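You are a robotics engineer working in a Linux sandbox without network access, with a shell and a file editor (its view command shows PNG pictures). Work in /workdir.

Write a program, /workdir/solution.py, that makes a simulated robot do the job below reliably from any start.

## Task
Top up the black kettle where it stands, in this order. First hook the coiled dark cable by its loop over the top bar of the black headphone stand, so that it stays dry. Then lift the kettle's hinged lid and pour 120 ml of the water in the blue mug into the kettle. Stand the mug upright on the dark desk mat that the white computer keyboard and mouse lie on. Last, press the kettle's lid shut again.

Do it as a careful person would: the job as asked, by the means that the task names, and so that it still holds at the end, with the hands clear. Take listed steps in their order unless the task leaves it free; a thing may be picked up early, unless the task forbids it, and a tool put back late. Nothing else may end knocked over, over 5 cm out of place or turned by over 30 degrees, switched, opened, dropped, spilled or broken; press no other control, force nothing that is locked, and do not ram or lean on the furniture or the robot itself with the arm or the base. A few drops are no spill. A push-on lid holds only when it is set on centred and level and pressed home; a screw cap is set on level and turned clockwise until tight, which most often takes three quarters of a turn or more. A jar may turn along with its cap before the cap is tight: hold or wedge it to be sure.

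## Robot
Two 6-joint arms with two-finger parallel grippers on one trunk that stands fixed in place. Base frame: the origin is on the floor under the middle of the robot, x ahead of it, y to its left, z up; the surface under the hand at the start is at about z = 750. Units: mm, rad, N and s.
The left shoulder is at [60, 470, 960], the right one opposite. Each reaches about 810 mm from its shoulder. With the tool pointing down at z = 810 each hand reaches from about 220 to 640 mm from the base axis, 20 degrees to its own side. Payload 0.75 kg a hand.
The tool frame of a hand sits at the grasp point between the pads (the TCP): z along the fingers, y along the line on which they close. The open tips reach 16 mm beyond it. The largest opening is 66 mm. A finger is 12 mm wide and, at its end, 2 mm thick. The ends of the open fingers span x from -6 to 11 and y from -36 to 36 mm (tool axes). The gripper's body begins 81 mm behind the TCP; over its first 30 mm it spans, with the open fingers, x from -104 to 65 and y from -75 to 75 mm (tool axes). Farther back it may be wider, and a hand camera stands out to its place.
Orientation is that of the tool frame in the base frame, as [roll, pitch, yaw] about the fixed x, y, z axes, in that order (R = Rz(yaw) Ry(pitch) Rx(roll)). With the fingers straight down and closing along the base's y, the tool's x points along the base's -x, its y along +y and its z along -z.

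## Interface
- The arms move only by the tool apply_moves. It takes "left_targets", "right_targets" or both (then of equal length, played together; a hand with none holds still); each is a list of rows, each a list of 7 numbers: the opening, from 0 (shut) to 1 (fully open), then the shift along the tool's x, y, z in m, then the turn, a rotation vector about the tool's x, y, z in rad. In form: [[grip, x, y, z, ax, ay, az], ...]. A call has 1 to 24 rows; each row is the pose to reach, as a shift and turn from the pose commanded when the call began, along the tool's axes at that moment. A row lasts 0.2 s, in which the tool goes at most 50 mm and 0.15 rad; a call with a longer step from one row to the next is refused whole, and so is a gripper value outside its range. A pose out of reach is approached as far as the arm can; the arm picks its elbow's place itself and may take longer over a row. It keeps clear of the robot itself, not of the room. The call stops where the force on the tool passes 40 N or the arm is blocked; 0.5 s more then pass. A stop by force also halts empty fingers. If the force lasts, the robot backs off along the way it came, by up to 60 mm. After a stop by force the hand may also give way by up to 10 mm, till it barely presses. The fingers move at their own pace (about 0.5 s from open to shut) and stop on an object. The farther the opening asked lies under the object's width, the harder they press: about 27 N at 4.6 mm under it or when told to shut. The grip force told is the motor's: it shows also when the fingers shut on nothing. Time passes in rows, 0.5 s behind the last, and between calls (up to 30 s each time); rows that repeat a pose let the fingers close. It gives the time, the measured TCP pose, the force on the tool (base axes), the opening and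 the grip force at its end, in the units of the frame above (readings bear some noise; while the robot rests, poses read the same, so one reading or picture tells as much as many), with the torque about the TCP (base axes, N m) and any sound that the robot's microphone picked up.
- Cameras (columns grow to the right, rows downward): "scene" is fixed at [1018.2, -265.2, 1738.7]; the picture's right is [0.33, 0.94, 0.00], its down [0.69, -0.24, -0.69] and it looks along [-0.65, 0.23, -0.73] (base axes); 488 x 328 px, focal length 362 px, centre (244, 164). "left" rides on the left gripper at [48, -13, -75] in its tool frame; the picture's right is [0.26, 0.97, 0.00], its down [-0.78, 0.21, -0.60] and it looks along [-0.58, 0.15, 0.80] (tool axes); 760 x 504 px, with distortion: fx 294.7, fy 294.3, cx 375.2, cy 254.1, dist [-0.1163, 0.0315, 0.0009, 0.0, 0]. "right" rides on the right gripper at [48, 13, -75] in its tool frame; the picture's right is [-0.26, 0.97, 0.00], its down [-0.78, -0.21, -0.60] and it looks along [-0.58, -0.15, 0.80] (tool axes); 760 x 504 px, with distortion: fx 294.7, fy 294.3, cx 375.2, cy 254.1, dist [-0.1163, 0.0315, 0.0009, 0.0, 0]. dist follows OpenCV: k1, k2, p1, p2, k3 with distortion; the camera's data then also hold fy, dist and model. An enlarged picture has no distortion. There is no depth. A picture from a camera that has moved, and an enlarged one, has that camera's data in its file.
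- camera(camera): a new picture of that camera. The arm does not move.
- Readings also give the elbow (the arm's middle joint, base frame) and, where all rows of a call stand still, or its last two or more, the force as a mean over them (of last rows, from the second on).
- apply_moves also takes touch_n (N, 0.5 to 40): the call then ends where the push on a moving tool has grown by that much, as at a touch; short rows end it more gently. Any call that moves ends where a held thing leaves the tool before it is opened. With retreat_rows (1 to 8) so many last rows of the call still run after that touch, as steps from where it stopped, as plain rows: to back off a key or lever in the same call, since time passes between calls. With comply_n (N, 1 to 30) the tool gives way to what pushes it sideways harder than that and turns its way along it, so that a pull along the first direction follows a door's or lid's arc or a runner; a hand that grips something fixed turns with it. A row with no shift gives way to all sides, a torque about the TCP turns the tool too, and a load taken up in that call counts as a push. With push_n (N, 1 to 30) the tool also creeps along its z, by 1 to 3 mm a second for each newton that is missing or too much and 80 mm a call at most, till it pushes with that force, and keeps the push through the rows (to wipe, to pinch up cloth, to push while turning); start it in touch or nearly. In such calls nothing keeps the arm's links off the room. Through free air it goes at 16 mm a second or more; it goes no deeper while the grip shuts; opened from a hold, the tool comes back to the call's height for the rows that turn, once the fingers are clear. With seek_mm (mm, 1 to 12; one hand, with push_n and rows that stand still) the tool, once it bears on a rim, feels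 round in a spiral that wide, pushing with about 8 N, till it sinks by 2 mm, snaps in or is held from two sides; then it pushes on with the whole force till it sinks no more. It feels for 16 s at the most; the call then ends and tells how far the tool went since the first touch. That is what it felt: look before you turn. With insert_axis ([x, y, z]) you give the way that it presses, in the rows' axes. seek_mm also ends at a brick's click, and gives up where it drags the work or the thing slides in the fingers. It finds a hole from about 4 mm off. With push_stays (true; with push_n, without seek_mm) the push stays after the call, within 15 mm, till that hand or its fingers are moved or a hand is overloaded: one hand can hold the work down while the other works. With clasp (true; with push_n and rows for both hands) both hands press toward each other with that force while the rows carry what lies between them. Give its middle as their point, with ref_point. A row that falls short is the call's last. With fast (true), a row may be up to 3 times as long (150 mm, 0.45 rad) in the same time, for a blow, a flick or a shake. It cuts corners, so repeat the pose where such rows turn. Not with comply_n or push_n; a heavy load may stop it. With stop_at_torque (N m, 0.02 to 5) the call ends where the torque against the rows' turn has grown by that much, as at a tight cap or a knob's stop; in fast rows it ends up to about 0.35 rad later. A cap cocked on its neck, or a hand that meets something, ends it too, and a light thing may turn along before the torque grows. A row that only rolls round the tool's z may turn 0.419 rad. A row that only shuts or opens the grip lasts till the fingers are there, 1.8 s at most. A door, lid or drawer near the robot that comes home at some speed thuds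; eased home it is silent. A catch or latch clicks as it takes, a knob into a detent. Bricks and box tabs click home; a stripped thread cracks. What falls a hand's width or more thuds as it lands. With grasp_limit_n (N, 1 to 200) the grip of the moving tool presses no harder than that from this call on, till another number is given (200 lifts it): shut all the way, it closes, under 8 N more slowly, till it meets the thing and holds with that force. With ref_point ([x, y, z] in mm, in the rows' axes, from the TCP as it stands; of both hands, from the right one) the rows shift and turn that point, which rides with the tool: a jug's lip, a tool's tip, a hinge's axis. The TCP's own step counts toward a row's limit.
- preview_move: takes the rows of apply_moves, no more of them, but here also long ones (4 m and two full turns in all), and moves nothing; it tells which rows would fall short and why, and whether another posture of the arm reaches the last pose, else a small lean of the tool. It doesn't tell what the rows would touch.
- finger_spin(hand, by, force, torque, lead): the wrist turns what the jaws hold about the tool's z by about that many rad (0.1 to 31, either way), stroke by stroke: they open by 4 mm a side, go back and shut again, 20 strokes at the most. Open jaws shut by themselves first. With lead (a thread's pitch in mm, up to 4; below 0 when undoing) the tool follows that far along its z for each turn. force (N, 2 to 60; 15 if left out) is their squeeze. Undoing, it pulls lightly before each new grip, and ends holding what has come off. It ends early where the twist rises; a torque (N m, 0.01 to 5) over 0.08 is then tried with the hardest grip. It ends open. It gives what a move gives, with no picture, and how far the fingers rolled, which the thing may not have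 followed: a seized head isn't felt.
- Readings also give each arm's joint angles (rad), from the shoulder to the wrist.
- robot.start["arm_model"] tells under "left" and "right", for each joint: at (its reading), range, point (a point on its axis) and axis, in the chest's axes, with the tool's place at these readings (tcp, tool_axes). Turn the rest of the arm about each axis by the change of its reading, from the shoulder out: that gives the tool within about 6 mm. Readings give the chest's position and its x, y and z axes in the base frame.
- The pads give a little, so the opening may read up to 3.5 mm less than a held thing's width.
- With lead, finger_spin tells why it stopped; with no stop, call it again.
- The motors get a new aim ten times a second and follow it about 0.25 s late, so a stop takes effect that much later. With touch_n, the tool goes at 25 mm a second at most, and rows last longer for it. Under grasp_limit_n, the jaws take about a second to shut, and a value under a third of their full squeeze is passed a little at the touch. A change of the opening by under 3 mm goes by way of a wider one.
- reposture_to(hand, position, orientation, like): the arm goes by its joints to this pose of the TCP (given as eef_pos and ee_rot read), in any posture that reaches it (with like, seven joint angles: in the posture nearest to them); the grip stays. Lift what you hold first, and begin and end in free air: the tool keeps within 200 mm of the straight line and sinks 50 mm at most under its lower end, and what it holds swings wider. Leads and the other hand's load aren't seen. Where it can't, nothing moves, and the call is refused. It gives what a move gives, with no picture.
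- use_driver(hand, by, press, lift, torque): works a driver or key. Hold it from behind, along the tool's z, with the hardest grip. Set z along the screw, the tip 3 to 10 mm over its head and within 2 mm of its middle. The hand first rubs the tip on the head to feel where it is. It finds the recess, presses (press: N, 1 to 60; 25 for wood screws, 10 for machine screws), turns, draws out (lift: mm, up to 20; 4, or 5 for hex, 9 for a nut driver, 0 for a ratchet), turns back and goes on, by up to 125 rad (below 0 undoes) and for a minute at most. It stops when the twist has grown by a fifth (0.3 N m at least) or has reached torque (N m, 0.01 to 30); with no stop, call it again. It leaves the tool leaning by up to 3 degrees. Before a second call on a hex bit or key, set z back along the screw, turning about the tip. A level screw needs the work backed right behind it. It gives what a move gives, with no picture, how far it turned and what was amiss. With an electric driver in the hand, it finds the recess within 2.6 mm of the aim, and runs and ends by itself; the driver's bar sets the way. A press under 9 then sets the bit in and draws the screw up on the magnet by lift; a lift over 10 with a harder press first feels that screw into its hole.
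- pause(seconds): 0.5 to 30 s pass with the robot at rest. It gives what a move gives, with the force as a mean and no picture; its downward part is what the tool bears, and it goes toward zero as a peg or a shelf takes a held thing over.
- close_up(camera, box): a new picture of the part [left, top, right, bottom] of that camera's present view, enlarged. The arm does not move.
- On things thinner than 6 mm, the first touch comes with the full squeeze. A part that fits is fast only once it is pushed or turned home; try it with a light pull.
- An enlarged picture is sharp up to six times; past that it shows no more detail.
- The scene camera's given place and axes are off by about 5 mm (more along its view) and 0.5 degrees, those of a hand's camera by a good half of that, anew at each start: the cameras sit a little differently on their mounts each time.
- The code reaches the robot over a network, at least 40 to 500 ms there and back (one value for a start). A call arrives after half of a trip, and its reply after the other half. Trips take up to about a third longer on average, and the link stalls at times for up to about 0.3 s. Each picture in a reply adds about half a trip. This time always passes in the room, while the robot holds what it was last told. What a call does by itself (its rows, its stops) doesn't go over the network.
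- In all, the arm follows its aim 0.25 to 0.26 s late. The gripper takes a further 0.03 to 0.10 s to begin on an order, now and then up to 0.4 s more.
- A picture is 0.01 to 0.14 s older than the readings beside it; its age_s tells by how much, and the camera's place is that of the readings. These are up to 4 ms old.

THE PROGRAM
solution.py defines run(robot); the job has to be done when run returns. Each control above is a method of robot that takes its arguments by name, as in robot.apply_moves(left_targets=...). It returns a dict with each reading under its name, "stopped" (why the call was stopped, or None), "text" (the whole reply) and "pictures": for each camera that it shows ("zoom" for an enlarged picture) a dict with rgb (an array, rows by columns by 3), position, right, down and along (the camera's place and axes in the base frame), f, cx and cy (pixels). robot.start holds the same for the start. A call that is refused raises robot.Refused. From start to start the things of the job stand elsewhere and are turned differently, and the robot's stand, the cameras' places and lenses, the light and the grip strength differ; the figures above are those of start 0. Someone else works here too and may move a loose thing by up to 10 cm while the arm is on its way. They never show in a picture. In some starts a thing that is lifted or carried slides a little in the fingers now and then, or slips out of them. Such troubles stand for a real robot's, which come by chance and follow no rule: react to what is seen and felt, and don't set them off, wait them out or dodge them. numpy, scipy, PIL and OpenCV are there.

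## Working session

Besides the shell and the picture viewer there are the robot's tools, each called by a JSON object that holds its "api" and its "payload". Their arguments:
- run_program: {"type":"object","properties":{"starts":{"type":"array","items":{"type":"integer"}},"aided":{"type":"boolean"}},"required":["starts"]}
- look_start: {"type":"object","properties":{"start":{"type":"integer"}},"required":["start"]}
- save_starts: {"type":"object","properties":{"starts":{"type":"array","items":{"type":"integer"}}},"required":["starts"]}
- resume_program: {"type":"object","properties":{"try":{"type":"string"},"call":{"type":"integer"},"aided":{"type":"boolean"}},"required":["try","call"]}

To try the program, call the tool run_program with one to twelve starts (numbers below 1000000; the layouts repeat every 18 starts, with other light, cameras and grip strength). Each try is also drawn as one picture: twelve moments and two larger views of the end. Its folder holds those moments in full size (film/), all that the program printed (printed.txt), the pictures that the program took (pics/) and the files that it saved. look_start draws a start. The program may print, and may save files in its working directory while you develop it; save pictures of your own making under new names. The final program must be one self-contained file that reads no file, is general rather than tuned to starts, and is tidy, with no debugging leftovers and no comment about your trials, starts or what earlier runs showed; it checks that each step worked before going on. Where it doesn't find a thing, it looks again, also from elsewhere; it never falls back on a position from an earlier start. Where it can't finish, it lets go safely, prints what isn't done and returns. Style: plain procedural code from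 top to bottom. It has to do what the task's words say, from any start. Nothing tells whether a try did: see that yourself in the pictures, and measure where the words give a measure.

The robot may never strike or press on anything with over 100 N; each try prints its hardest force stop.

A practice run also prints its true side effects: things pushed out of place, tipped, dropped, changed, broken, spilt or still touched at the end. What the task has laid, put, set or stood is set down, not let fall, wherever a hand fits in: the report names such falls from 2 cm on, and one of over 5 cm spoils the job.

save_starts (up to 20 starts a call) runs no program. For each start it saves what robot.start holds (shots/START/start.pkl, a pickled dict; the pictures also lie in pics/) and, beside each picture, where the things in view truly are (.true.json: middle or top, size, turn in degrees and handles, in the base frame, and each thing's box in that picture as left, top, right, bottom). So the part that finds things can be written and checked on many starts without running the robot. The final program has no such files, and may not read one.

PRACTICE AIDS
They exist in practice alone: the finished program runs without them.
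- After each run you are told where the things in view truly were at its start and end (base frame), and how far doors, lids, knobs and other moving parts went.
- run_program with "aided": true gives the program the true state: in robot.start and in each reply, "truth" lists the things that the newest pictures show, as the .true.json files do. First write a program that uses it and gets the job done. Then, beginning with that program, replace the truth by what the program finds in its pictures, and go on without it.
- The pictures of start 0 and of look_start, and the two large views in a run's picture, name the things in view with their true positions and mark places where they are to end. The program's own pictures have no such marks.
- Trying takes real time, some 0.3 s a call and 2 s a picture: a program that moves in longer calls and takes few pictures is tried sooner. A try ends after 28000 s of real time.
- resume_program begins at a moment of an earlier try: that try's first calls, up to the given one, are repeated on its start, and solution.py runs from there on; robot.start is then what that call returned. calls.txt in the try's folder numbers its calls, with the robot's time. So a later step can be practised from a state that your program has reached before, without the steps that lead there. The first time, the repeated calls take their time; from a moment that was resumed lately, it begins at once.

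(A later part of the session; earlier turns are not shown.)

```bash
cd /workdir/dev; cat p3_things.py
```

```text
# ---------------------------------------------------------------- shapes of the things
# Each has its origin on the desk under its axis. Its x points to the kettle's or the mug's handle, to the
# tip of the stand's bar or to the cable's plugs.

def spaced(corners, step):
    """Points along a polyline and its directions there."""
    corners = np.array(corners, float)
    length = np.r_[0, np.cumsum(np.linalg.norm(np.diff(corners, axis=0), axis=1))]
    marks = (np.arange(int(length[-1] / step) + 1) + 0.5) * length[-1] / (int(length[-1] / step) + 1)
    ahead, behind = (np.column_stack([np.interp(marks + d, length, c) for c in corners.T]) for d in (0.3, -0.3))
    return (ahead + behind) / 2, unit(ahead - behind)


def arc(radius, z, first=0, last=360):
    return radius * heading(np.linspace(first, last, 61) * DEG) + z * Z


def make_shape(edges=(), rods=(), cones=(), circles=(), guards=(), step=6.0):
    """edges: polylines; rods: (polyline, radius); cones: (x, lower z, its radius, upper z, its radius);
    circles: (radius, z) to search by; guards: rods that only serve for keeping clear."""
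    lines = [spaced(edge, step) for edge in edges] + [np.zeros((2, 0, 3))]
    tubes = [np.column_stack([*spaced(line, step)]) for line, _ in rods]
    tubes = [np.column_stack([t, np.tile([radius, 0], (len(t), 1))]) for t, (_, radius) in zip(tubes, rods)]
    for x, z0, r0, z1, r1 in cones:
        if z1 - z0 > 25:
            at, way = spaced([(x, 0, z0), (x, 0, z1)], step)
            tubes.append(np.column_stack([at, way, np.interp(at[:, 2], (z0, z1), (r0, r1)), np.full(len(at), (r1 - r0) / (z1 - z0))]))
    points, tubes = np.vstack([p for p, _ in lines]), np.vstack(tubes + [np.zeros((0, 8))])
    extent = np.vstack([points, tubes[:, :3]])
    middle = (extent.min(0) + extent.max(0)) / 2
    return SimpleNamespace(
        points=points, ways=np.vstack([d for _, d in lines]), cones=cones, circles=circles, tubes=tubes,
        middle=middle, size=np.linalg.norm(extent - middle, axis=1).max() + 25,
        rods=[(np.array(a, float), np.array(b, float), r) for line, r in (*rods, *guards) for a, b in zip(line, line[1:])])


MUG_RADIUS, MUG_HEIGHT, MUG_BORE, MUG_FLOOR = 39.0, 95.0, 34.3, 6.0
EAR = [([(41, y, 76), (50, y, 80), (60, y, 76), (68, y, 66), (71, y, 54), (68, y, 40), (60, y, 27), (50, y, 20), (41, y, 16)], 4)
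       for y in (-3, 3)]
HANDLE = make_shape(rods=EAR, step=4.0)
MUG = make_shape(
    edges=[arc(MUG_RADIUS - 1.2, MUG_HEIGHT - 0.4), arc(MUG_RADIUS - 1, 1)], cones=[(0, 0, MUG_RADIUS, MUG_HEIGHT - 1, MUG_RADIUS)],
    rods=EAR, circles=[(MUG_RADIUS - 1.2, MUG_HEIGHT)], step=4.0)

RIM, RIM_RADIUS, HINGE, KNOB, LID_OPEN = 196.0, 59.0, np.array([62.0, 0, 199]), np.array([-13.0, 0, 221]), 82 * DEG
SPOUT = [(-30, 51, RIM), (-46, 35, RIM), (-60, 19, RIM), (-72, 8, RIM), (-77, 0, RIM)]
KETTLE = make_shape(
    edges=[arc(RIM_RADIUS, RIM, -120, 120), SPOUT, SPOUT * np.array([1, -1, 1]), arc(77, 4)],
    cones=[(0, 0, 78, RIM - 2, RIM_RADIUS), (-45, 170, 20, RIM - 2, 30)],
    rods=[([(66, 0, 174), (100, 0, 173), (117, 0, 166), (126, 0, 150), (129, 0, 70), (122, 0, 52), (105, 0, 43), (78, 0, 42)], 11.5),
          ([(40, -69, 22), (55, -95, 22)], 8)],
    circles=[(RIM_RADIUS, RIM), (77, 4)])
LID = make_shape(
    edges=[arc(57.5, 200, -133, 133), [(-39, -41, 200), (-39, 41, 200)], arc(11, KNOB[2]) + KNOB[0] * X],
    cones=[(7, 188, 44, 204, 48), (KNOB[0], 205, 5, 225, 11)], step=4.0,
    guards=[([*arc(53, 198, -133, 133)[::10], (-36, -39, 198)], 7)])

BAR, BAR_RADIUS, POST, BEND, TIP = 262.0, 8.0, -36.0, 52.0, np.array([66.0, 0, 272])
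STAND = make_shape(
    edges=[arc(65, 8)], cones=[(0, 0, 65, 8, 65)], circles=[(65, 8)],
    rods=[([(POST, 0, 12), (POST, 0, BAR - 8)], 6.5), ([(POST + 4, 0, BAR), (BEND, 0, BAR), TIP], BAR_RADIUS)], step=5.0)

COIL, COIL_HALF, COIL_Z = 29.5, 5.0, 6.0
CABLE = make_shape(
    edges=[[(53, y, 6), (85, y, 5)] for y in (17.5, 6.5, -8.5, -15.5)] + [[(86, 7, 5), (86, 17, 5)], [(86, -9, 5), (86, -15, 5)]],
    rods=[([tuple(p) for p in arc(COIL, COIL_Z)[::3]], COIL_HALF), ([(36, 15, 4), (42, 12, 4), (52, 12, 4)], 1.3),
          ([(35, -15, 4), (42, -12, 4), (52, -12, 4)], 1.3)],
    circles=[(COIL - COIL_HALF, COIL_Z), (COIL + COIL_HALF, COIL_Z)], step=3.0)
LOOP = make_shape(rods=[(arc(COIL - 1, 0)[::3], COIL_HALF - 1)], step=3.0)
SHAPES = {"kettle": KETTLE, "mug": MUG, "stand": STAND, "cable": CABLE, "lid": LID}


def lid_pose(kettle, angle):
    return kettle @ shift(HINGE) @ turn(Y, angle) @ shift(-HINGE)


def distance_to(shape, points):
    """Signed distance of points, in a shape's own axes, from its solids."""
    nearest = np.full(points.shape[:-1], 1e4)
    for x, z0, r0, z1, r1 in shape.cones:
        z = points[..., 2]
        side = np.hypot(points[..., 0] - x, points[..., 1]) - np.interp(z, (z0, z1), (r0, r1))
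        end = np.maximum(z0 - z, z - z1)
        nearest = np.minimum(nearest, np.where((side > 0) & (end > 0), np.hypot(side, end), np.maximum(side, end)))
    for a, b, radius in shape.rods:
        along = np.clip((points - a) @ (b - a) / ((b - a) @ (b - a)), 0, 1)
        nearest = np.minimum(nearest, np.linalg.norm(points - a - along[..., None] * (b - a), axis=-1) - radius)
    return nearest


def behind_cones(shape, points, eye):
    """Whether a shape's thick parts hide points from an eye, all in its own axes."""
    steps = np.array([3, 6, 10, 15, 22, 30, 45, 60, 80, 100, 125, 150, 180, 220, 260, 300, 350.0])
    steps = np.minimum(steps, np.linalg.norm(eye - points, axis=1)[:, None])
    along = points[:, None] + steps[..., None] * unit(eye - points)[:, None]
    return (distance_to(SimpleNamespace(cones=shape.cones, rods=()), along) < -1.0).any(1)


# A finger as two convex solids: faces (a, b, c, d) with a x + b y + c z + d < 0 inside, and y counted outward from its pad.
FINGER_SOLIDS = np.array([[[0, -1, -0.075, 1.2], [0, 1, 0.39, -8.2], [0, 0, 1, -16], [-1, 0, 0.33, -10.3], [1, 0.38, 0.33, -13], [0, 0, -1, -49]],
                          [[0, -1, -0.075, 1.2], [0, 1, 0, -26], [0, 0, 1, 45], [-1, 0, 0, -30], [1, 0, 0, -24], [0, 0, -1, -72]]])


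def behind_balls(balls, points, eye):
    """Whether balls hide points from an eye."""
    sight, toward = unit(eye - points)[..., None, :], balls[..., None, :, :3] - points[..., None, :]
    along = (toward * sight).sum(-1)
    return (((toward ** 2).sum(-1) - along ** 2 < balls[..., None, :, 3] ** 2)
            & (along > 0) & (along < np.linalg.norm(eye - points, axis=-1)[..., None])).any(-1)


def behind_robot(view, points):
    hidden = behind_balls(view.screen, points, view.pose[:3, 3])
    return hidden if view.camera == "scene" else hidden | behind_fingers(view, points)


def behind_fingers(view, points):
    hidden = np.zeros(len(points), bool)
    local = placed(inverse(view.tool), np.vstack([view.pose[:3, 3], points]))
    for side, faces in product((-1, 1), FINGER_SOLIDS):
        outside = (local * [1, side, 1] - view.width / 2 * Y) @ faces[:, :3].T + faces[:, 3] - 2.0
        slope = outside[1:] - outside[0]
        cross = -outside[0] / np.where(np.abs(slope) < 1e-9, 1e-9, slope)
        hidden |= np.where(slope < 0, cross, 0).max(1) < np.where(slope >= 0, cross, 1).min(1).clip(max=1)
    return hidden


def outline(shape, eye):
    """Points and directions of the edges that a shape shows to an eye, in its own axes."""
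    at, way, radius, slope = shape.tubes[:, :3], shape.tubes[:, 3:6], shape.tubes[:, 6], shape.tubes[:, 7]
    height = ((eye - at) * way).sum(1)
    toward = eye - at - height[:, None] * way
    cosine = (radius + slope * height) / np.maximum(np.linalg.norm(toward, axis=1), 1e-6)
    keep = (np.abs(cosine) < 0.95) & (np.abs(height) < 8 * np.linalg.norm(toward, axis=1))
    points, ways = [shape.points], [shape.ways]
    for side in (-1, 1):
        sine = side * np.sqrt(1 - np.minimum(cosine ** 2, 1))
        out = cosine[:, None] * unit(toward) + sine[:, None] * np.cross(way, unit(toward))
        points.append((at + radius[:, None] * out)[keep])
        ways.append((way + slope[:, None] * out)[keep])
    points, ways = np.vstack(points), np.vstack(ways)
    shown = ~behind_cones(shape, points, eye)
    return points[shown], ways[shown]


def visible_outline(view, shape, pose, blockers=()):
    """The outline's points in view: in the shape's axes, as pixels, and the edge's normal there."""
    eye = view.pose[None, :3, 3]
    points, ways = outline(shape, placed(inverse(pose), eye)[0])
    base = placed(pose, points)
    pixels, seen = project(view, base)
    seen &= ~behind_robot(view, base)
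    for other, at in blockers:
        seen &= ~behind_cones(other, placed(inverse(at), base), placed(inverse(at), eye)[0])
    along = unit(project(view, placed(pose, points + 0.5 * ways))[0] - pixels)
    return points[seen], pixels[seen], along[seen][:, ::-1] * [-1, 1]


# ---------------------------------------------------------------- finding the things

def tensor(rgb, sigma):
    """Strength and doubled direction of the colour edges of a picture."""
    shade = blur(np.log(rgb.astype(np.float32) + 8), sigma)
    gx, gy = (cv2.Sobel(shade, cv2.CV_32F, *order, scale=1 / 8) for order in ((1, 0), (0, 1)))
    return np.dstack([(gx * gx + gy * gy).mean(-1), (gx * gx - gy * gy).mean(-1), (2 * gx * gy).mean(-1)])


def edges_of(view):
    if "edges" not in view.cache:
        view.cache["edges"] = tensor(view.rgb, 0.9)
    return view.cache["edges"]


def lined_up(edges, normals):
    """From -1 to 1: how well clear edges have these normals."""
    nx, ny = normals[..., 0], normals[..., 1]
    return (edges[..., 1] * (nx * nx - ny * ny) + edges[..., 2] * 2 * nx * ny) / (edges[..., 0] + 0.014 ** 2)


def support(views, parts, blockers=(), slack=1.0):
    """Share of the outlines of (shape, pose) parts that the views show as edges, give or take `slack` mm."""
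    total, count = 0.0, 0
    for view, (shape, pose) in product(views, parts):
        points, pixels, normals = visible_outline(view, shape, pose, blockers)
        if len(points):
            size = slack * view.f / np.linalg.norm(placed(pose, points) - view.pose[:3, 3], axis=1)
            across = pixels[:, None] + (size[:, None] * np.linspace(-1, 1, 5))[..., None] * normals[:, None]
            total += (np.maximum(lined_up(sample(edges_of(view), across), normals[:, None]), 0) ** 3).max(1).sum()
            count += len(points)
    return total / (count + 30)


def edge_matches(view, shape, pose, reach, blockers):
    """Outline points with the likeliest edge within `reach` mm: points, edge pixels, normals, mm for a pixel."""
    points, pixels, normals = visible_outline(view, shape, pose, blockers)
    if not len(points):
        return points, pixels, normals, np.zeros(0)
    size = np.linalg.norm(placed(pose, points) - view.pose[:3, 3], axis=1) / view.f
    steps = np.linspace(-1, 1, 2 * int(np.clip(reach / np.median(size), 4, 40)) + 1)
    offsets = np.maximum(reach / size, 2.5)[:, None] * steps
    edges = sample(edges_of(view), pixels[:, None] + offsets[..., None] * normals[:, None])
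    strength = np.sqrt(edges[..., 0])
    worth = np.maximum(lined_up(edges, normals[:, None]), 0) ** 3 * strength ** 0.4 * np.exp(-steps ** 2)
    worth[:, 1:-1] *= (strength[:, 1:-1] >= strength[:, :-2]) & (strength[:, 1:-1] >= strength[:, 2:])
    rows, best = np.arange(len(points)), worth[:, 1:-1].argmax(1) + 1
    fine = peak_offset(strength[rows, best - 1], strength[rows, best], strength[rows, best + 1]).clip(-1, 1)
    found = pixels + (offsets[rows, best] + fine * (offsets[:, 1] - offsets[:, 0]))[:, None] * normals
    keep = worth[rows, best] > 0.015
    return points[keep], found[keep], normals[keep], size[keep]


# The mug's rounded lip and foot: the ring's radius and height, the rounding's radius and the angle up to which it is blue.
MUG_LIP, MUG_FOOT, MUG_TAPER = (36.75, 92.7, 2.3, 60 * DEG), (32.5, 5.5, 5.5, 86 * DEG), 0.012


def mug_edges(eye):
    """The mug's outline for an eye, in its own axes: points, directions, ways across, and where blue lies behind and white ahead."""
    out, edges = heading(np.arange(0, 360, 3) * DEG), []
    for up, (ring, height, rounding, glaze) in ((1, MUG_LIP), (-1, MUG_FOOT)):
        toward = wrap(np.arctan2(up * (eye[2] - height), out @ eye - ring) - glaze)
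        span = np.arccos(np.minimum(rounding / np.hypot(eye[2] - height, out @ eye - ring), 1))
        angle = glaze + np.clip(0, toward - span, toward + span)
        shown = (angle > 0) & ((angle <= glaze) | (up > 0 and eye[2] > MUG_HEIGHT + 0.1 * np.linalg.norm(eye)))
        normal, side = np.cos(angle)[:, None] * out + up * np.sin(angle)[:, None] * Z, np.sign(glaze - angle)
        across = up * np.cross(normal, np.cross(Z, out)) * (side == 0)[:, None] + side[:, None] * normal
        edges.append(np.column_stack([ring * out + height * Z + rounding * normal, np.cross(Z, out), across, side >= 0, side <= 0])[shown])
    if np.hypot(*eye[:2]) > 1.2 * MUG_RADIUS:
        for side in heading(np.arctan2(eye[1], eye[0]) + np.array([-1, 1]) * np.arccos(MUG_RADIUS / np.hypot(*eye[:2]))):
            edges.append([(*(MUG_RADIUS - MUG_TAPER * (MUG_LIP[1] - z)) * side[:2], z, *Z, *side, 1, 0) for z in range(8, 90, 2)])
    return np.split(np.vstack(edges), [3, 6, 9, 10], axis=1)


def blue_and_white(view):
    if "colours" not in view.cache:
        colour = blur(view.rgb, 0.8)
        view.cache["colours"] = np.dstack([colour[..., 2] - colour[..., 0], 0.5 * colour[..., 0]]) / (blur(colour.mean(-1), 12) + 12)[..., None]
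    return view.cache["colours"]


def mug_matches(view, shape, pose, reach, blockers):
    """Like edge_matches, for the borders of the mug's blue outside and of its white rim."""
    points, ways, outward, blue, white = mug_edges(placed(inverse(pose), view.pose[None, :3, 3])[0])
    pixels, seen = project(view, placed(pose, points))
    normals = unit(project(view, placed(pose, points + 0.5 * ways))[0] - pixels)[:, ::-1] * [-1, 1]
    normals *= np.sign((normals * (project(view, placed(pose, points + 0.5 * outward))[0] - pixels)).sum(1, keepdims=True))
    size = np.linalg.norm(placed(pose, points) - view.pose[:3, 3], axis=1) / view.f
    steps = np.linspace(-1, 1, 121)
    across = pixels[:, None] + (np.maximum(reach / size, 5)[:, None] * steps)[..., None] * normals[:, None]
    behind, ahead = (sample(blue_and_white(view), across + d * normals[:, None]) for d in (-1.5, 1.5))
    fall = (blue * (behind - ahead)[..., 0] * (behind[..., 0] > 0.03) + white * (ahead - behind)[..., 1] * (ahead[..., 0] < 0.15))
    rows, best = np.arange(len(points)), (fall * np.exp(-0.7 * steps ** 2)).argmax(1)
    keep = seen & (fall[rows, best] > 0.12) & ~behind_robot(view, placed(pose, points))
    return points[keep], across[rows, best][keep], normals[keep], size[keep]


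def fit_outline(views, parts_at, spread, reaches, blockers=(), matcher=edge_matches):
    """The unknowns x for which the (shape, pose) parts of parts_at(x) lie on the views' edges."""
    x = np.zeros(len(spread))
    for reach in reaches:
        found = [(view, k, *matcher(view, shape, pose, reach, blockers))
                 for view, (k, (shape, pose)) in product(views, enumerate(parts_at(x)))]

        def errors(x):
            parts = parts_at(x)
            return np.concatenate([((project(view, placed(parts[k][1], points))[0] - pixels) * normals).sum(1) * size / 2
                                   for view, k, points, pixels, normals, size in found])
        x = least_squares(errors, x, spread, reach / 8, 3)
    return x


def parts_of(w, name, pose):
    parts = [(SHAPES[name], pose)]
    return parts + [(LID, lid_pose(pose, w.lid))] if name == "kettle" else parts


def blockers_for(w, name):
    return [(SHAPES[other], pose) for other, pose in w.things.items() if other != name and other in ("kettle", "mug")]


def fit_standing(w, name, views, pose, reaches, spread=(20, 20, 0.01, 0.4)):
    """Fits the place and the turn of a thing that stands upright."""
    def moved(x):
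        return shift(x[:3]) @ pose @ turn(Z, x[3])
    return moved(fit_outline(views, lambda x: parts_of(w, name, moved(x)), spread, reaches, blockers_for(w, name)))


def fit_mug(view, mug, reaches, tilts, axis=X):
    """Fits the mug's place and tilt to a view; also gives the shares of its rim and of its whole outline that show.
    tilts: about how far it may tilt around a base axis, and across that."""
    def moved(x):
        return mug @ shift(0, 0, 85) @ twist(np.r_[x[0] * around + x[1] * np.cross(Z, around), x[2:]]) @ shift(0, 0, -85)
    around = unit(axis @ mug[:3, :3] * [1, 1, 0])
    pose = moved(fit_outline([view], lambda x: [(MUG, moved(x))], [*tilts, 10, 10, 10], reaches, matcher=mug_matches))
    points, pixels, normals, size = mug_matches(view, MUG, pose, 1.5, ())
    close = np.abs(((project(view, placed(pose, points))[0] - pixels) * normals).sum(1) * size) < 0.7
    return pose, np.sum(close & (points[:, 2] > MUG_LIP[1])) / 120, close.sum() / 260


def by_handle(view, mug):
    """The mug's pose, turned about its axis to where a view shows its handle, if it does."""
    angles = np.arange(-30, 31, 2) * DEG
    worth = np.array([support([view], [(HANDLE, pose)], [(MUG, mug)]) for pose in mug @ turn(Z, angles)]) - 0.1 * angles ** 2
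    return mug @ turn(Z, angles[worth.argmax()]) if worth.max() > np.median(worth) + 0.09 else mug


def circle_votes(views, circles, grid):
    """For each point of a desk grid, how clearly the views show level circles around it."""
    votes = 0
    for radius, z in circles:
        span = np.arange(-int(radius / CELL) - 4, int(radius / CELL) + 5) * CELL
        dy, dx = np.meshgrid(span, span, indexing="ij")
        band = np.exp(-0.5 * ((np.hypot(dx, dy) - radius) / 2.0) ** 2) / (dx ** 2 + dy ** 2 + 1)
        field, cover = 0, 0
        for view in views:
            pixels, seen = project(view, grid + z * Z)
            if seen.any():
                edges = tensor(sample(view.rgb, pixels), 0.7)
                seen = ndimage.minimum_filter(seen, 5)
                field = field + edges[..., 1:] * (seen / (edges[..., 0] + 0.02 ** 2))[..., None]
                cover = cover + seen
        if np.any(cover):
            total = (band * (dx ** 2 + dy ** 2)).sum()
            votes = votes + (cv2.filter2D(field[..., 0], -1, band * (dx ** 2 - dy ** 2) / total)
                             + cv2.filter2D(field[..., 1], -1, band * 2 * dx * dy / total)) / np.sqrt(blur(cover, radius / CELL / 2) + 1)
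    return votes + np.zeros(grid.shape[:2])


def blueness(views, pose):
    """Share of the mug's side that shows blue, in the view where it is greatest."""
    best = 0.0
    for view in views:
        facing = np.arctan2(*(view.pose[:3, 3] - pose[:3, 3])[1::-1])
        side = pose[:3, 3] + np.vstack([MUG_RADIUS * heading(facing + np.linspace(-0.7, 0.7, 5)) + z * Z for z in (30, 50, 70)])
        pixels, seen = project(view, side)
        colour = sample(view.rgb, pixels).astype(float)
        best = max(best, np.mean(seen & (colour[:, 2] > 1.3 * colour[:, 0] + 3)))
    return best


def search(w, name, views, near=None, within=140):
    """The likeliest pose of a standing thing in the views and its support; near: only around this point."""
    grid = PLAN[60:320, 100:-100]
    if near is not None:
        i, j = cell_of(near)
        cells = int((within + 90) / CELL)
        grid = PLAN[max(i - cells, 0):i + cells, max(j - cells, 0):j + cells]
    votes = circle_votes(views, SHAPES[name].circles, grid)
    peaks = (votes == ndimage.maximum_filter(votes, 9)) & (votes > 0)
    if near is not None:
        peaks &= np.linalg.norm((grid - near)[..., :2], axis=-1) < within
    spots = grid[peaks][np.argsort(-votes[peaks])]
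    if name == "mug":
        spots = [spot for spot in spots[:12] if blueness(views, shift(spot)) > 0.3]
    blockers, best = blockers_for(w, name), (None, 0.0)
    for spot in spots[:3]:
        seeing = [view for view in views if project(view, spot + np.outer([0, 100, 200], Z))[1].any()]
        seeing = sorted(seeing, key=lambda view: np.linalg.norm(view.pose[:3, 3] - spot) / view.f)[:8]
        turns = shift(spot) @ turn(Z, np.arange(0, 360, 8) * DEG)
        worth = np.array([support(seeing, parts_of(w, name, pose), blockers, 4) for pose in turns])
        tops = np.flatnonzero(worth == ndimage.maximum_filter(worth, 5, mode="wrap"))
        for k in tops[np.argsort(-worth[tops])][:2]:
            pose = fit_standing(w, name, seeing, turns[k], (7, 4, 2.5))
            best = max(best, (pose, support(seeing, parts_of(w, name, pose), blockers, 1.5)), key=lambda b: b[1])
        if best[1] > 0.6:
            break
    return best


def find_mat(w):
    """The mat shows as a long, thin, dark line with the white keyboard behind it; also maps how far the things on it are."""
    maps, ridge, cover = [], 0, 0
    for view in w.views:
        if view.camera != "scene":
            image, seen = from_above([view])
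            seen &= ~behind_fingers(view, PLAN.reshape(-1, 3)).reshape(seen.shape)
            maps.append(np.ma.array(image.mean(-1), mask=~seen)[::2, ::2])
            shade = np.log(image.mean(-1) + 3)
            before, behind = np.roll(shade, 2, 0), np.roll(shade, -2, 0)
            even = ndimage.minimum_filter(seen, 7) & (np.abs(before - behind) < 0.2) & (before < np.log(170))
            ridge, cover = ridge + even * np.clip(np.minimum(before, behind) - shade, 0, 0.15), cover + even
    ridge = blur(ridge / (cover + 1), 0.6)
    yaw, depth = np.meshgrid(np.arange(-15, 15, 0.2) * DEG, np.arange(380, 720, 1.0))
    along = np.arange(-500, 700, 4.0)
    best = np.argmax([ridge[cell_of(d * X + along[:, None] * heading(row + np.pi / 2)[:, None])].mean(-1)
                      for row, d in zip(yaw, depth[:, 0])])
    inward, edge = heading(yaw.flat[best]), depth.flat[best] * X + DESK * Z
    line = ndimage.median_filter(ridge[cell_of(edge + along[:, None] * np.cross(Z, inward))], 21)
    shown = along[line > max(0.5 * np.percentile(line, 75), 0.012)]
    shade = np.ma.median(np.ma.stack(maps), 0).filled(255).repeat(2, 0).repeat(2, 1)
    inside = (PLAN - edge) @ inward
    white = (blur(shade, 1.5) > 2 * np.median(shade[(np.abs(inside) < 100) & (np.abs(PLAN[..., 1]) < 500)])) & (inside > 0)
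    if len(shown) < 100 or white[(inside < MAT_DEPTH) & (PLAN[..., 1] > shown.min())].sum() < 2000:
        return None
    return SimpleNamespace(edge=edge, inward=inward, ends=(shown.min(), shown.max()),
                           clutter=CELL * ndimage.distance_transform_edt(~white & (inside < MAT_DEPTH)))


def water_level(view, mug):
    """Height of the water in the mug's middle, and the share of its edge that shows."""
    colour = np.log(blur(view.rgb, 0.8) + 5)
    out = heading(np.arange(0, 360, 2) * DEG)
    ring = MUG_BORE * (out - (out @ mug[2, :3] / mug[2, 2])[:, None] * Z)
    eye = placed(inverse(mug), view.pose[None, :3, 3])[0]

    def matches(view, shape, pose, reach, blockers):
        """Like edge_matches, for the line inside which the wall loses red without growing brighter."""
        wall = placed(inverse(mug) @ pose, ring)
        mouth = wall + (MUG_HEIGHT - wall[:, 2:]) / (eye[2] - wall[:, 2:]) * (eye - wall)
        pixels, seen = project(view, placed(pose, ring))
        normals = unit(np.roll(pixels, 1, 0) - np.roll(pixels, -1, 0))[:, ::-1] * [-1, 1]
        normals *= np.sign((normals * (pixels - pixels.mean(0))).sum())
        size = np.linalg.norm(wall - eye, axis=1) / view.f
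        steps = np.linspace(-1, 1, 101)
        across = pixels[:, None] + (reach * steps / size[:, None])[..., None] * normals[:, None]
        inside, outside = (sample(colour, across + side * max(0.45 / size.mean(), 1.3) * normals[:, None]) for side in (-1, 1))
        change = ndimage.uniform_filter1d(outside - inside, 3, 0, mode="wrap")
        fall = (change[..., 0] - change[..., 1:].mean(-1)) * (change[..., 1] > -0.1)
        rows, best = np.arange(len(ring)), (fall * np.exp(-0.3 * steps ** 2)).argmax(1)
        keep = (seen & ~behind_robot(view, placed(pose, ring)) & (np.hypot(*mouth.T[:2]) < MUG_BORE - 2)
                & (fall[rows, best] > 0.025))
        return ring[keep], across[rows, best][keep], normals[keep], size[keep]
    found = []
    for guess in range(12, 80, 8):
        x = guess * Z + fit_outline([view], lambda x: [(MUG, mug @ shift(guess * Z + x))], [0.4, 0.4, 30], (4, 3, 2, 1, 1), matcher=matches)
        points, pixels, normals, size = matches(view, MUG, mug @ shift(x), 1.5, ())
        miss = ((project(view, placed(mug @ shift(x), points))[0] - pixels) * normals).sum(1) * size
        found.append((x[2], np.sum(np.abs(miss) < 0.3) / len(ring)))
    return max(found, key=lambda f: f[1])
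```

```bash
cd /workdir/dev; cat p4_plan.py p5_look.py
```

```text
# ---------------------------------------------------------------- keeping clear
# Arms and what they hold are sets of balls: rows of x, y, z and radius.

FINGER = np.array([(x, 1.2 - 0.075 * z + r, z, r) for z in (14, 9, 2, -8, -21, -37, -56) for r in [3.5 - 0.157 * z]
                   for x in np.linspace(0.33 * z - 10.3 + r, 15.5 - 0.47 * z - r, 3)])
PALM = np.array([(x, y, -83, 16) for x in (-11, 16) for y in (-61, -37, -12, 12, 37, 61)]
                + [(50, y, -80, 19) for y in (-18, 18)] + [(-5, 0, z, 41) for z in (-120, -160, -200)]
                + [(-85, y, z, 27) for y in (-10, 10) for z in (-108, -128)] + [(-50, 0, -135, 28)], float)
LOADS = {"mug": np.array([(0, 0, z, 40) for z in (35, 55, 68)] + [(*p, 9) for p in spaced(arc(32, 88), 16)[0]]
                         + [(*p, 9) for p in spaced(arc(32, 8), 16)[0]] + [(*a, 8) for a, _, _ in MUG.rods]),
         "cable": np.array([(*p, 6) for p in spaced(arc(COIL, COIL_Z), 9)[0]]
                           + [(x, y, 6, 7) for x in (44, 56, 68, 80) for y in (-12, 12)])}
PLATFORM = np.array([182, 842])   # the front and the top of the robot's stand


def finger_balls(width):
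    one = FINGER + [0, width / 2, 0, 0]
    return np.vstack([one, one * [1, -1, 1, 1]])


def carried(pose, balls):
    at = placed(pose, balls[:, :3])
    return np.concatenate([at, np.broadcast_to(balls[:, 3:], at.shape[:-1] + (1,))], -1)


def arm_balls(arm, q):
    """Balls of the hand's body, the forearm and the upper arm."""
    shoulder, elbow, _, tool = links(arm, q)
    return np.concatenate([carried(tool, PALM), carried(elbow, np.array([(0, 0, z, 38.0) for z in range(0, 300, 45)])),
                           carried(shoulder, np.array([(0, 0, z, 42.0) for z in (170, 235)]))], -2)


def in_the_way(arm, camera):
    """Balls of an arm that may block another camera's sight than its own, and of the cable in its hand."""
    q, balls = joints_now(arm), [np.zeros((0, 4))]
    if camera != arm.hand:
        balls += [arm_balls(arm, q), carried(tool_at(arm, q), finger_balls(arm.width))]
    if arm.load and arm.load.name == "cable":
        balls.append(carried(tool_at(arm, q) @ arm.load.pose, LOADS["cable"] + [0, 0, 0, 1.5]))
    return np.vstack(balls)


def obstacles(w, lid=None):
    """The things in the room by name, as (shape, pose)."""
    held = [arm.load.name for arm in w.arms.values() if arm.load]
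    found = {name: (SHAPES[name], pose) for name, pose in w.things.items() if name not in held}
    if "kettle" in found:
        found["lid"] = (LID, lid_pose(w.things["kettle"], w.lid if lid is None else lid))
    return found


def room_left(w, arm, balls, skip=()):
    """Least distance, over the last but one axis, of balls from everything that isn't skipped."""
    at, radius = balls[..., :3], balls[..., 3]
    over = np.stack([at[..., 0] - PLATFORM[0], at[..., 2] - PLATFORM[1]], -1)
    free = np.minimum(np.linalg.norm(over.clip(min=0), axis=-1), np.hypot(at[..., 0] + 60, at[..., 1]) - 90)
    if "desk" not in skip:
        free = np.minimum(free, at[..., 2] - DESK)
    if w.mat is not None:
        free = np.minimum(free, np.maximum(w.mat.clutter[cell_of(at)], at[..., 2] - DESK - 45))
    for other in w.arms.values():
        free = np.minimum(free, np.linalg.norm(at - other.shoulder + 30 * Z, axis=-1) - 85)
        if other is not arm:
            _, elbow, _, tool = links(other, joints_now(other))
            bulk = [carried(tool, np.array([(0, 0, -30, 70.0), (-20, 0, -120, 105)])),
                    carried(elbow, np.array([(0, 0, z, 55.0) for z in (0, 80, 160, 240)]))]
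            if other.load:
                bulk.append(carried(tool @ other.load.pose, np.array([(10, 0, 45, 80.0)])))
            for *centre, size in np.vstack(bulk):
                free = np.minimum(free, np.linalg.norm(at - centre, axis=-1) - size)
    for name, (shape, pose) in obstacles(w).items():
        if name not in skip:
            local = placed(inverse(pose), at)
            near = np.linalg.norm(local - shape.middle, axis=-1) < shape.size + radius + 50
            free[near] = np.minimum(free[near], distance_to(shape, local[near]))
    return np.minimum((free - radius).min(-1), 50)


def clearance(w, arm, q, width=None, touched=(), load=None, skip=()):
    """Room around the arm; the fingers and the load may meet what is `touched`, and nothing minds what is skipped."""
    tool, load = tool_at(arm, q), load or arm.load
    front = carried(tool, finger_balls(arm.opening if width is None else width))
    if load:
        front = np.concatenate([front, carried(tool @ load.pose, LOADS[load.name])], -2)
        skip = (*skip, load.name)
    return np.minimum(room_left(w, arm, front, (*touched, *skip)), room_left(w, arm, arm_balls(arm, q), skip))


def joint_path(arm, poses):
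    """Joint angles along rows of poses, and the least room that each row leaves the joints (below 0: no way)."""
    q, room = joints_for(arm, poses)
    jump = np.abs(np.diff(q, axis=-2)).max((-1, -2))
    return q, np.where(jump < 1.0, room.min(-1), -1)


def tilt_of(pose):
    return np.arccos(np.clip(pose[..., 2, 2], -1, 1))


def mug_tilt(arm, q):
    if arm.load and arm.load.name == "mug":
        return tilt_of(tool_at(arm, q) @ arm.load.pose)
    return np.zeros(q.shape[:-1])


def righted(mug, share=1.0):
    """The mug's pose with a share of its tilt taken out, turning about the middle of its rim."""
    top = mug[:3, 3] + MUG_HEIGHT * mug[:3, 2]
    return shift(top) @ turn(unit(np.cross(mug[:3, 2], Z)), share * tilt_of(mug)) @ shift(-top) @ mug


def route(w, arm, goal, margin=25.0):
    """A joint path through free air to a goal: straight if that is clear, else by two random trees."""
    start = joints_now(arm)
    ends = np.array([start, goal])
    end_room, end_joints, end_tilt = clearance(w, arm, ends), joint_room(arm, ends), mug_tilt(arm, ends)

    def clear(path):
        away = np.abs(path[:, None] - ends).max(-1)
        return ((joint_room(arm, path) >= np.minimum(0, (end_joints - 0.01 + 0.1 * away).min(1))).all()
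                and (mug_tilt(arm, path) <= np.maximum(12 * DEG, (end_tilt + 0.01 - 0.25 * away).max(1))).all()
                and (clearance(w, arm, path) >= np.minimum(margin, (end_room - 1 + 40 * away).min(1))).all())
    if clear(joint_line(start, goal)):
        return joint_line(start, goal)
    random, trees = np.random.default_rng(0), [[(start, None)], [(goal, None)]]

    def nearest(tree, q):
        return min(tree, key=lambda node: np.abs((node[0] - q) * [3, 3, 2, 1, 1, 0.5]).sum())
    for count in range(1500):
        ours, theirs = trees[count % 2], trees[1 - count % 2]
        aim = start + random.random() * (goal - start) + random.normal(size=6) * [0.4, 0.5, 0.5, 0.6, 0.6, 0.6]
        node = nearest(ours, aim)
        q = node[0] + (aim - node[0]) * min(1, random.uniform(0.1, 0.6) / np.abs(aim - node[0]).max())
        if mug_tilt(arm, q) > 8 * DEG:
            mug = tool_at(arm, q) @ arm.load.pose
            q = joints_for(arm, righted(mug, random.uniform(0.2, 1)) @ inverse(arm.load.pose))[0]
        if not clear(joint_line(node[0], q)):
            continue
        ours.append((q, node))
        meeting = nearest(theirs, q)
        if clear(joint_line(q, meeting[0])):
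            way = []
            for node in (ours[-1], meeting)[::1 - 2 * (count % 2)]:
                way.reverse()
                while node:
                    way.append(node[0])
                    node = node[1]
            path, at = [], 0
            while at < len(way) - 1:
                ahead = next(k for k in range(len(way) - 1, at, -1) if k == at + 1 or clear(joint_line(way[at], way[k])))
                path.append(joint_line(way[at], way[ahead]))
                at = ahead
            return np.vstack(path)
    return route(w, arm, goal, margin / 2) if margin > 20 else None


def travel(w, arm, goal, pace=45.0):
    """Goes through free air to a joint goal; tells whether it got there."""
    path = route(w, arm, goal)
    return path is not None and not follow(w, arm, path, pace)


def glide(w, arm, poses, pace=15.0, **options):
    """Takes the tool along straight lines through poses; tells why it didn't get there, if so."""
    poses = [tool_now(arm), *np.reshape(poses, (-1, 4, 4))]
    dense = np.vstack([between(a, b, int(max(np.multiply(gap(a, b), (0.2, 30)))) + 2)[1:] for a, b in zip(poses, poses[1:])])
    q, room = joints_for(arm, dense)
    if room.min() < -3.5 * DEG or np.abs(np.diff(np.vstack([joints_now(arm), q]), axis=0)).max() > 0.7:
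        return "out of reach"
    return follow(w, arm, q, pace, **options)


# ---------------------------------------------------------------- choosing poses, and looking again

def grid(*axes):
    """All combinations of angles given in degrees."""
    return [part.ravel() * DEG for part in np.meshgrid(*axes, indexing="ij")]


def ranked(worth, count):
    """Indices of the best few that are possible at all."""
    best = np.argsort(-worth)[:count]
    return best[np.isfinite(worth[best])]


def ease(room, enough):
    """A cost for too little room: 0 with enough of it, -1 with none, and impossible below that."""
    return np.where(room > 0, -(1 - np.minimum(room / enough, 1)) ** 2, -np.inf)


SURE = 0.45   # the support from which a thing counts as seen


def nearest_arm(w, name):
    return min(w.arms.values(), key=lambda arm: np.linalg.norm(arm.shoulder - w.things[name][:3, 3]))


def other_arm(w, arm):
    return next(other for other in w.arms.values() if other is not arm)


def rest(w, arm):
    if not (travel(w, arm, rest_joints(arm)) or travel(w, arm, rest_joints(arm))):
        raise RuntimeError(f"the {arm.hand} arm finds no way back")


def watch(w, arm, target, distance, elevations=(50, 65, 80), bearings=range(0, 360, 30)):
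    """A view of a target by the hand's camera from one of these directions; None if the arm can't get there."""
    bearing, elevation, roll = grid(bearings, elevations, np.arange(0, 360, 30))
    toward = np.cos(elevation)[:, None] * heading(bearing) + np.sin(elevation)[:, None] * Z
    way = unit(distance * Z - w.on_tool[arm.hand][:3, 3])
    askew = shift(0, 0, distance) @ turn(unit(np.cross(way, Z)), np.arccos(way[2])) @ shift(0, 0, -distance)
    q, room = joints_for(arm, aimed(target + distance * toward, target, roll) @ askew)
    sight = target + np.linspace(65, distance, 7)[:, None] * toward[:, None]
    blocked = behind_balls(in_the_way(other_arm(w, arm), arm.hand), sight[:, -1], target)
    for shape, pose in parts_of(w, "kettle", w.things["kettle"]):
        blocked |= distance_to(shape, placed(inverse(pose), sight)).min(-1) < 22
    worth = ease(room, 15 * DEG) + ease(clearance(w, arm, q) - 15, 25) - 0.15 * np.abs(q - joints_now(arm)).max(-1) - blocked
    for k in ranked(worth, 3):
        if travel(w, arm, q[k], 20 if arm.load else 45):
            return take(w, arm.hand)
    return None


def refit(w, name, view):
    """A thing's pose as a view shows it about where it was; None if it doesn't."""
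    pose = fit_standing(w, name, [view], w.things[name], (7, 4, 2.5, 1.5), (8, 8, 2, 0.1))
    if name != "mug":
        return pose if support([view], parts_of(w, name, pose), blockers_for(w, name), 1.5) > SURE else None
    mug, rim, _ = fit_mug(view, pose, (5, 3, 1.5), (0.002, 0.002))
    return by_handle(view, shift(mug[:3, 3] - pose[:3, 3]) @ pose) if rim > 0.3 else None


def from_afar(w, name, beyond=0):
    """The scene camera's enlarged view of a thing's last place, if it has one."""
    return zoom_on(w, "scene", (w.things[name] @ shift(SHAPES[name].middle))[:3, 3], SHAPES[name].size + beyond)


def confirm(w, name, view):
    """Whether a thing is still about where it was: the hand's view fits it anew, or else the scene camera vouches for it."""
    pose = refit(w, name, view)
    if pose is not None:
        w.things[name] = pose
        return True
    afar = from_afar(w, name)
    pose = refit(w, name, afar) if afar else None
    return pose is not None and np.all(np.less(gap(pose, w.things[name]), (8, 12 * DEG)))


def look_for(w, arm, name):
    """Finds a thing near where it was last, with the scene camera and the hand's, which goes round till it sees it."""
    near, found = w.things[name][:3, 3], False
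    for number, side in enumerate((0, 0, 90, 270, 180, 45, 315)):
        aim = w.things[name][:3, 3] + SHAPES[name].middle[2] * Z + (not found) * 50 * heading(side * DEG)
        bearings = np.arange(0, 360, 30) if number < 3 else side + np.arange(120, 241, 30)
        view = watch(w, arm, aim, 170 + SHAPES[name].size, bearings=bearings) if number else take(w, arm.hand)
        pose, share = search(w, name, [seen for seen in (view, from_afar(w, name, 90)) if seen], near)
        if share > SURE:
            w.things[name], found = pose, True
            if view and support([view], parts_of(w, name, pose), blockers_for(w, name), 1.5) > SURE:
                return
    if not found:
        raise RuntimeError(f"the {name} can't be found")


def find_things(w):
    """Finds the mat and the things in the survey, and takes further views while anything is missing."""
    spots = [(x, y, DESK + 60) for x in (330, 520) for y in (-380, 280, -120, 60)]
    while True:
        if w.mat is None:
            w.mat = find_mat(w)
            if w.mat:
                calibrate(w)
        for name in ("kettle", "mug", "stand", "cable"):
            if name not in w.things:
                pose, share = search(w, name, w.views)
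                if share > SURE:
                    w.things[name] = pose
        missing = [name for name in ("kettle", "mug", "stand", "cable") if name not in w.things] + ["mat"] * (w.mat is None)
        if not missing:
            return
        if not spots:
            raise RuntimeError("can't find the " + " or the ".join(missing))
        for spot in (spots.pop(0), spots.pop(0)):
            arm = w.arms["left" if spot[1] > 0 else "right"]
            goal = joints_for(arm, aimed(np.array([spot[0] - 60, 0.7 * spot[1] - 110 * arm.side, 1100]), spot, 0.0))[0]
            if not follow(w, arm, joint_line(joints_now(arm), goal), 45):
                w.views.append(take(w, arm.hand))
            follow(w, arm, joint_line(joints_now(arm), rest_joints(arm)), 45)


def close_in(w, arm, name, stages):
    """Takes the hand through poses given in a thing's axes, looking before each whether the thing is still there."""
    if not travel(w, arm, joints_for(arm, w.things[name] @ stages[0])[0]):
        return False
    way = []
    for number, stage in enumerate(stages[1:], 2):
        way.append(tool_now(arm))
        if (not confirm(w, name, take(w, arm.hand))
                or glide(w, arm, w.things[name] @ stage, 10, learn=number < len(stages))
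                or gap(tool_now(arm), w.things[name] @ stage)[0] > 9):
            glide(w, arm, way[::-1], 12, learn=False)
            return False
    return True
```

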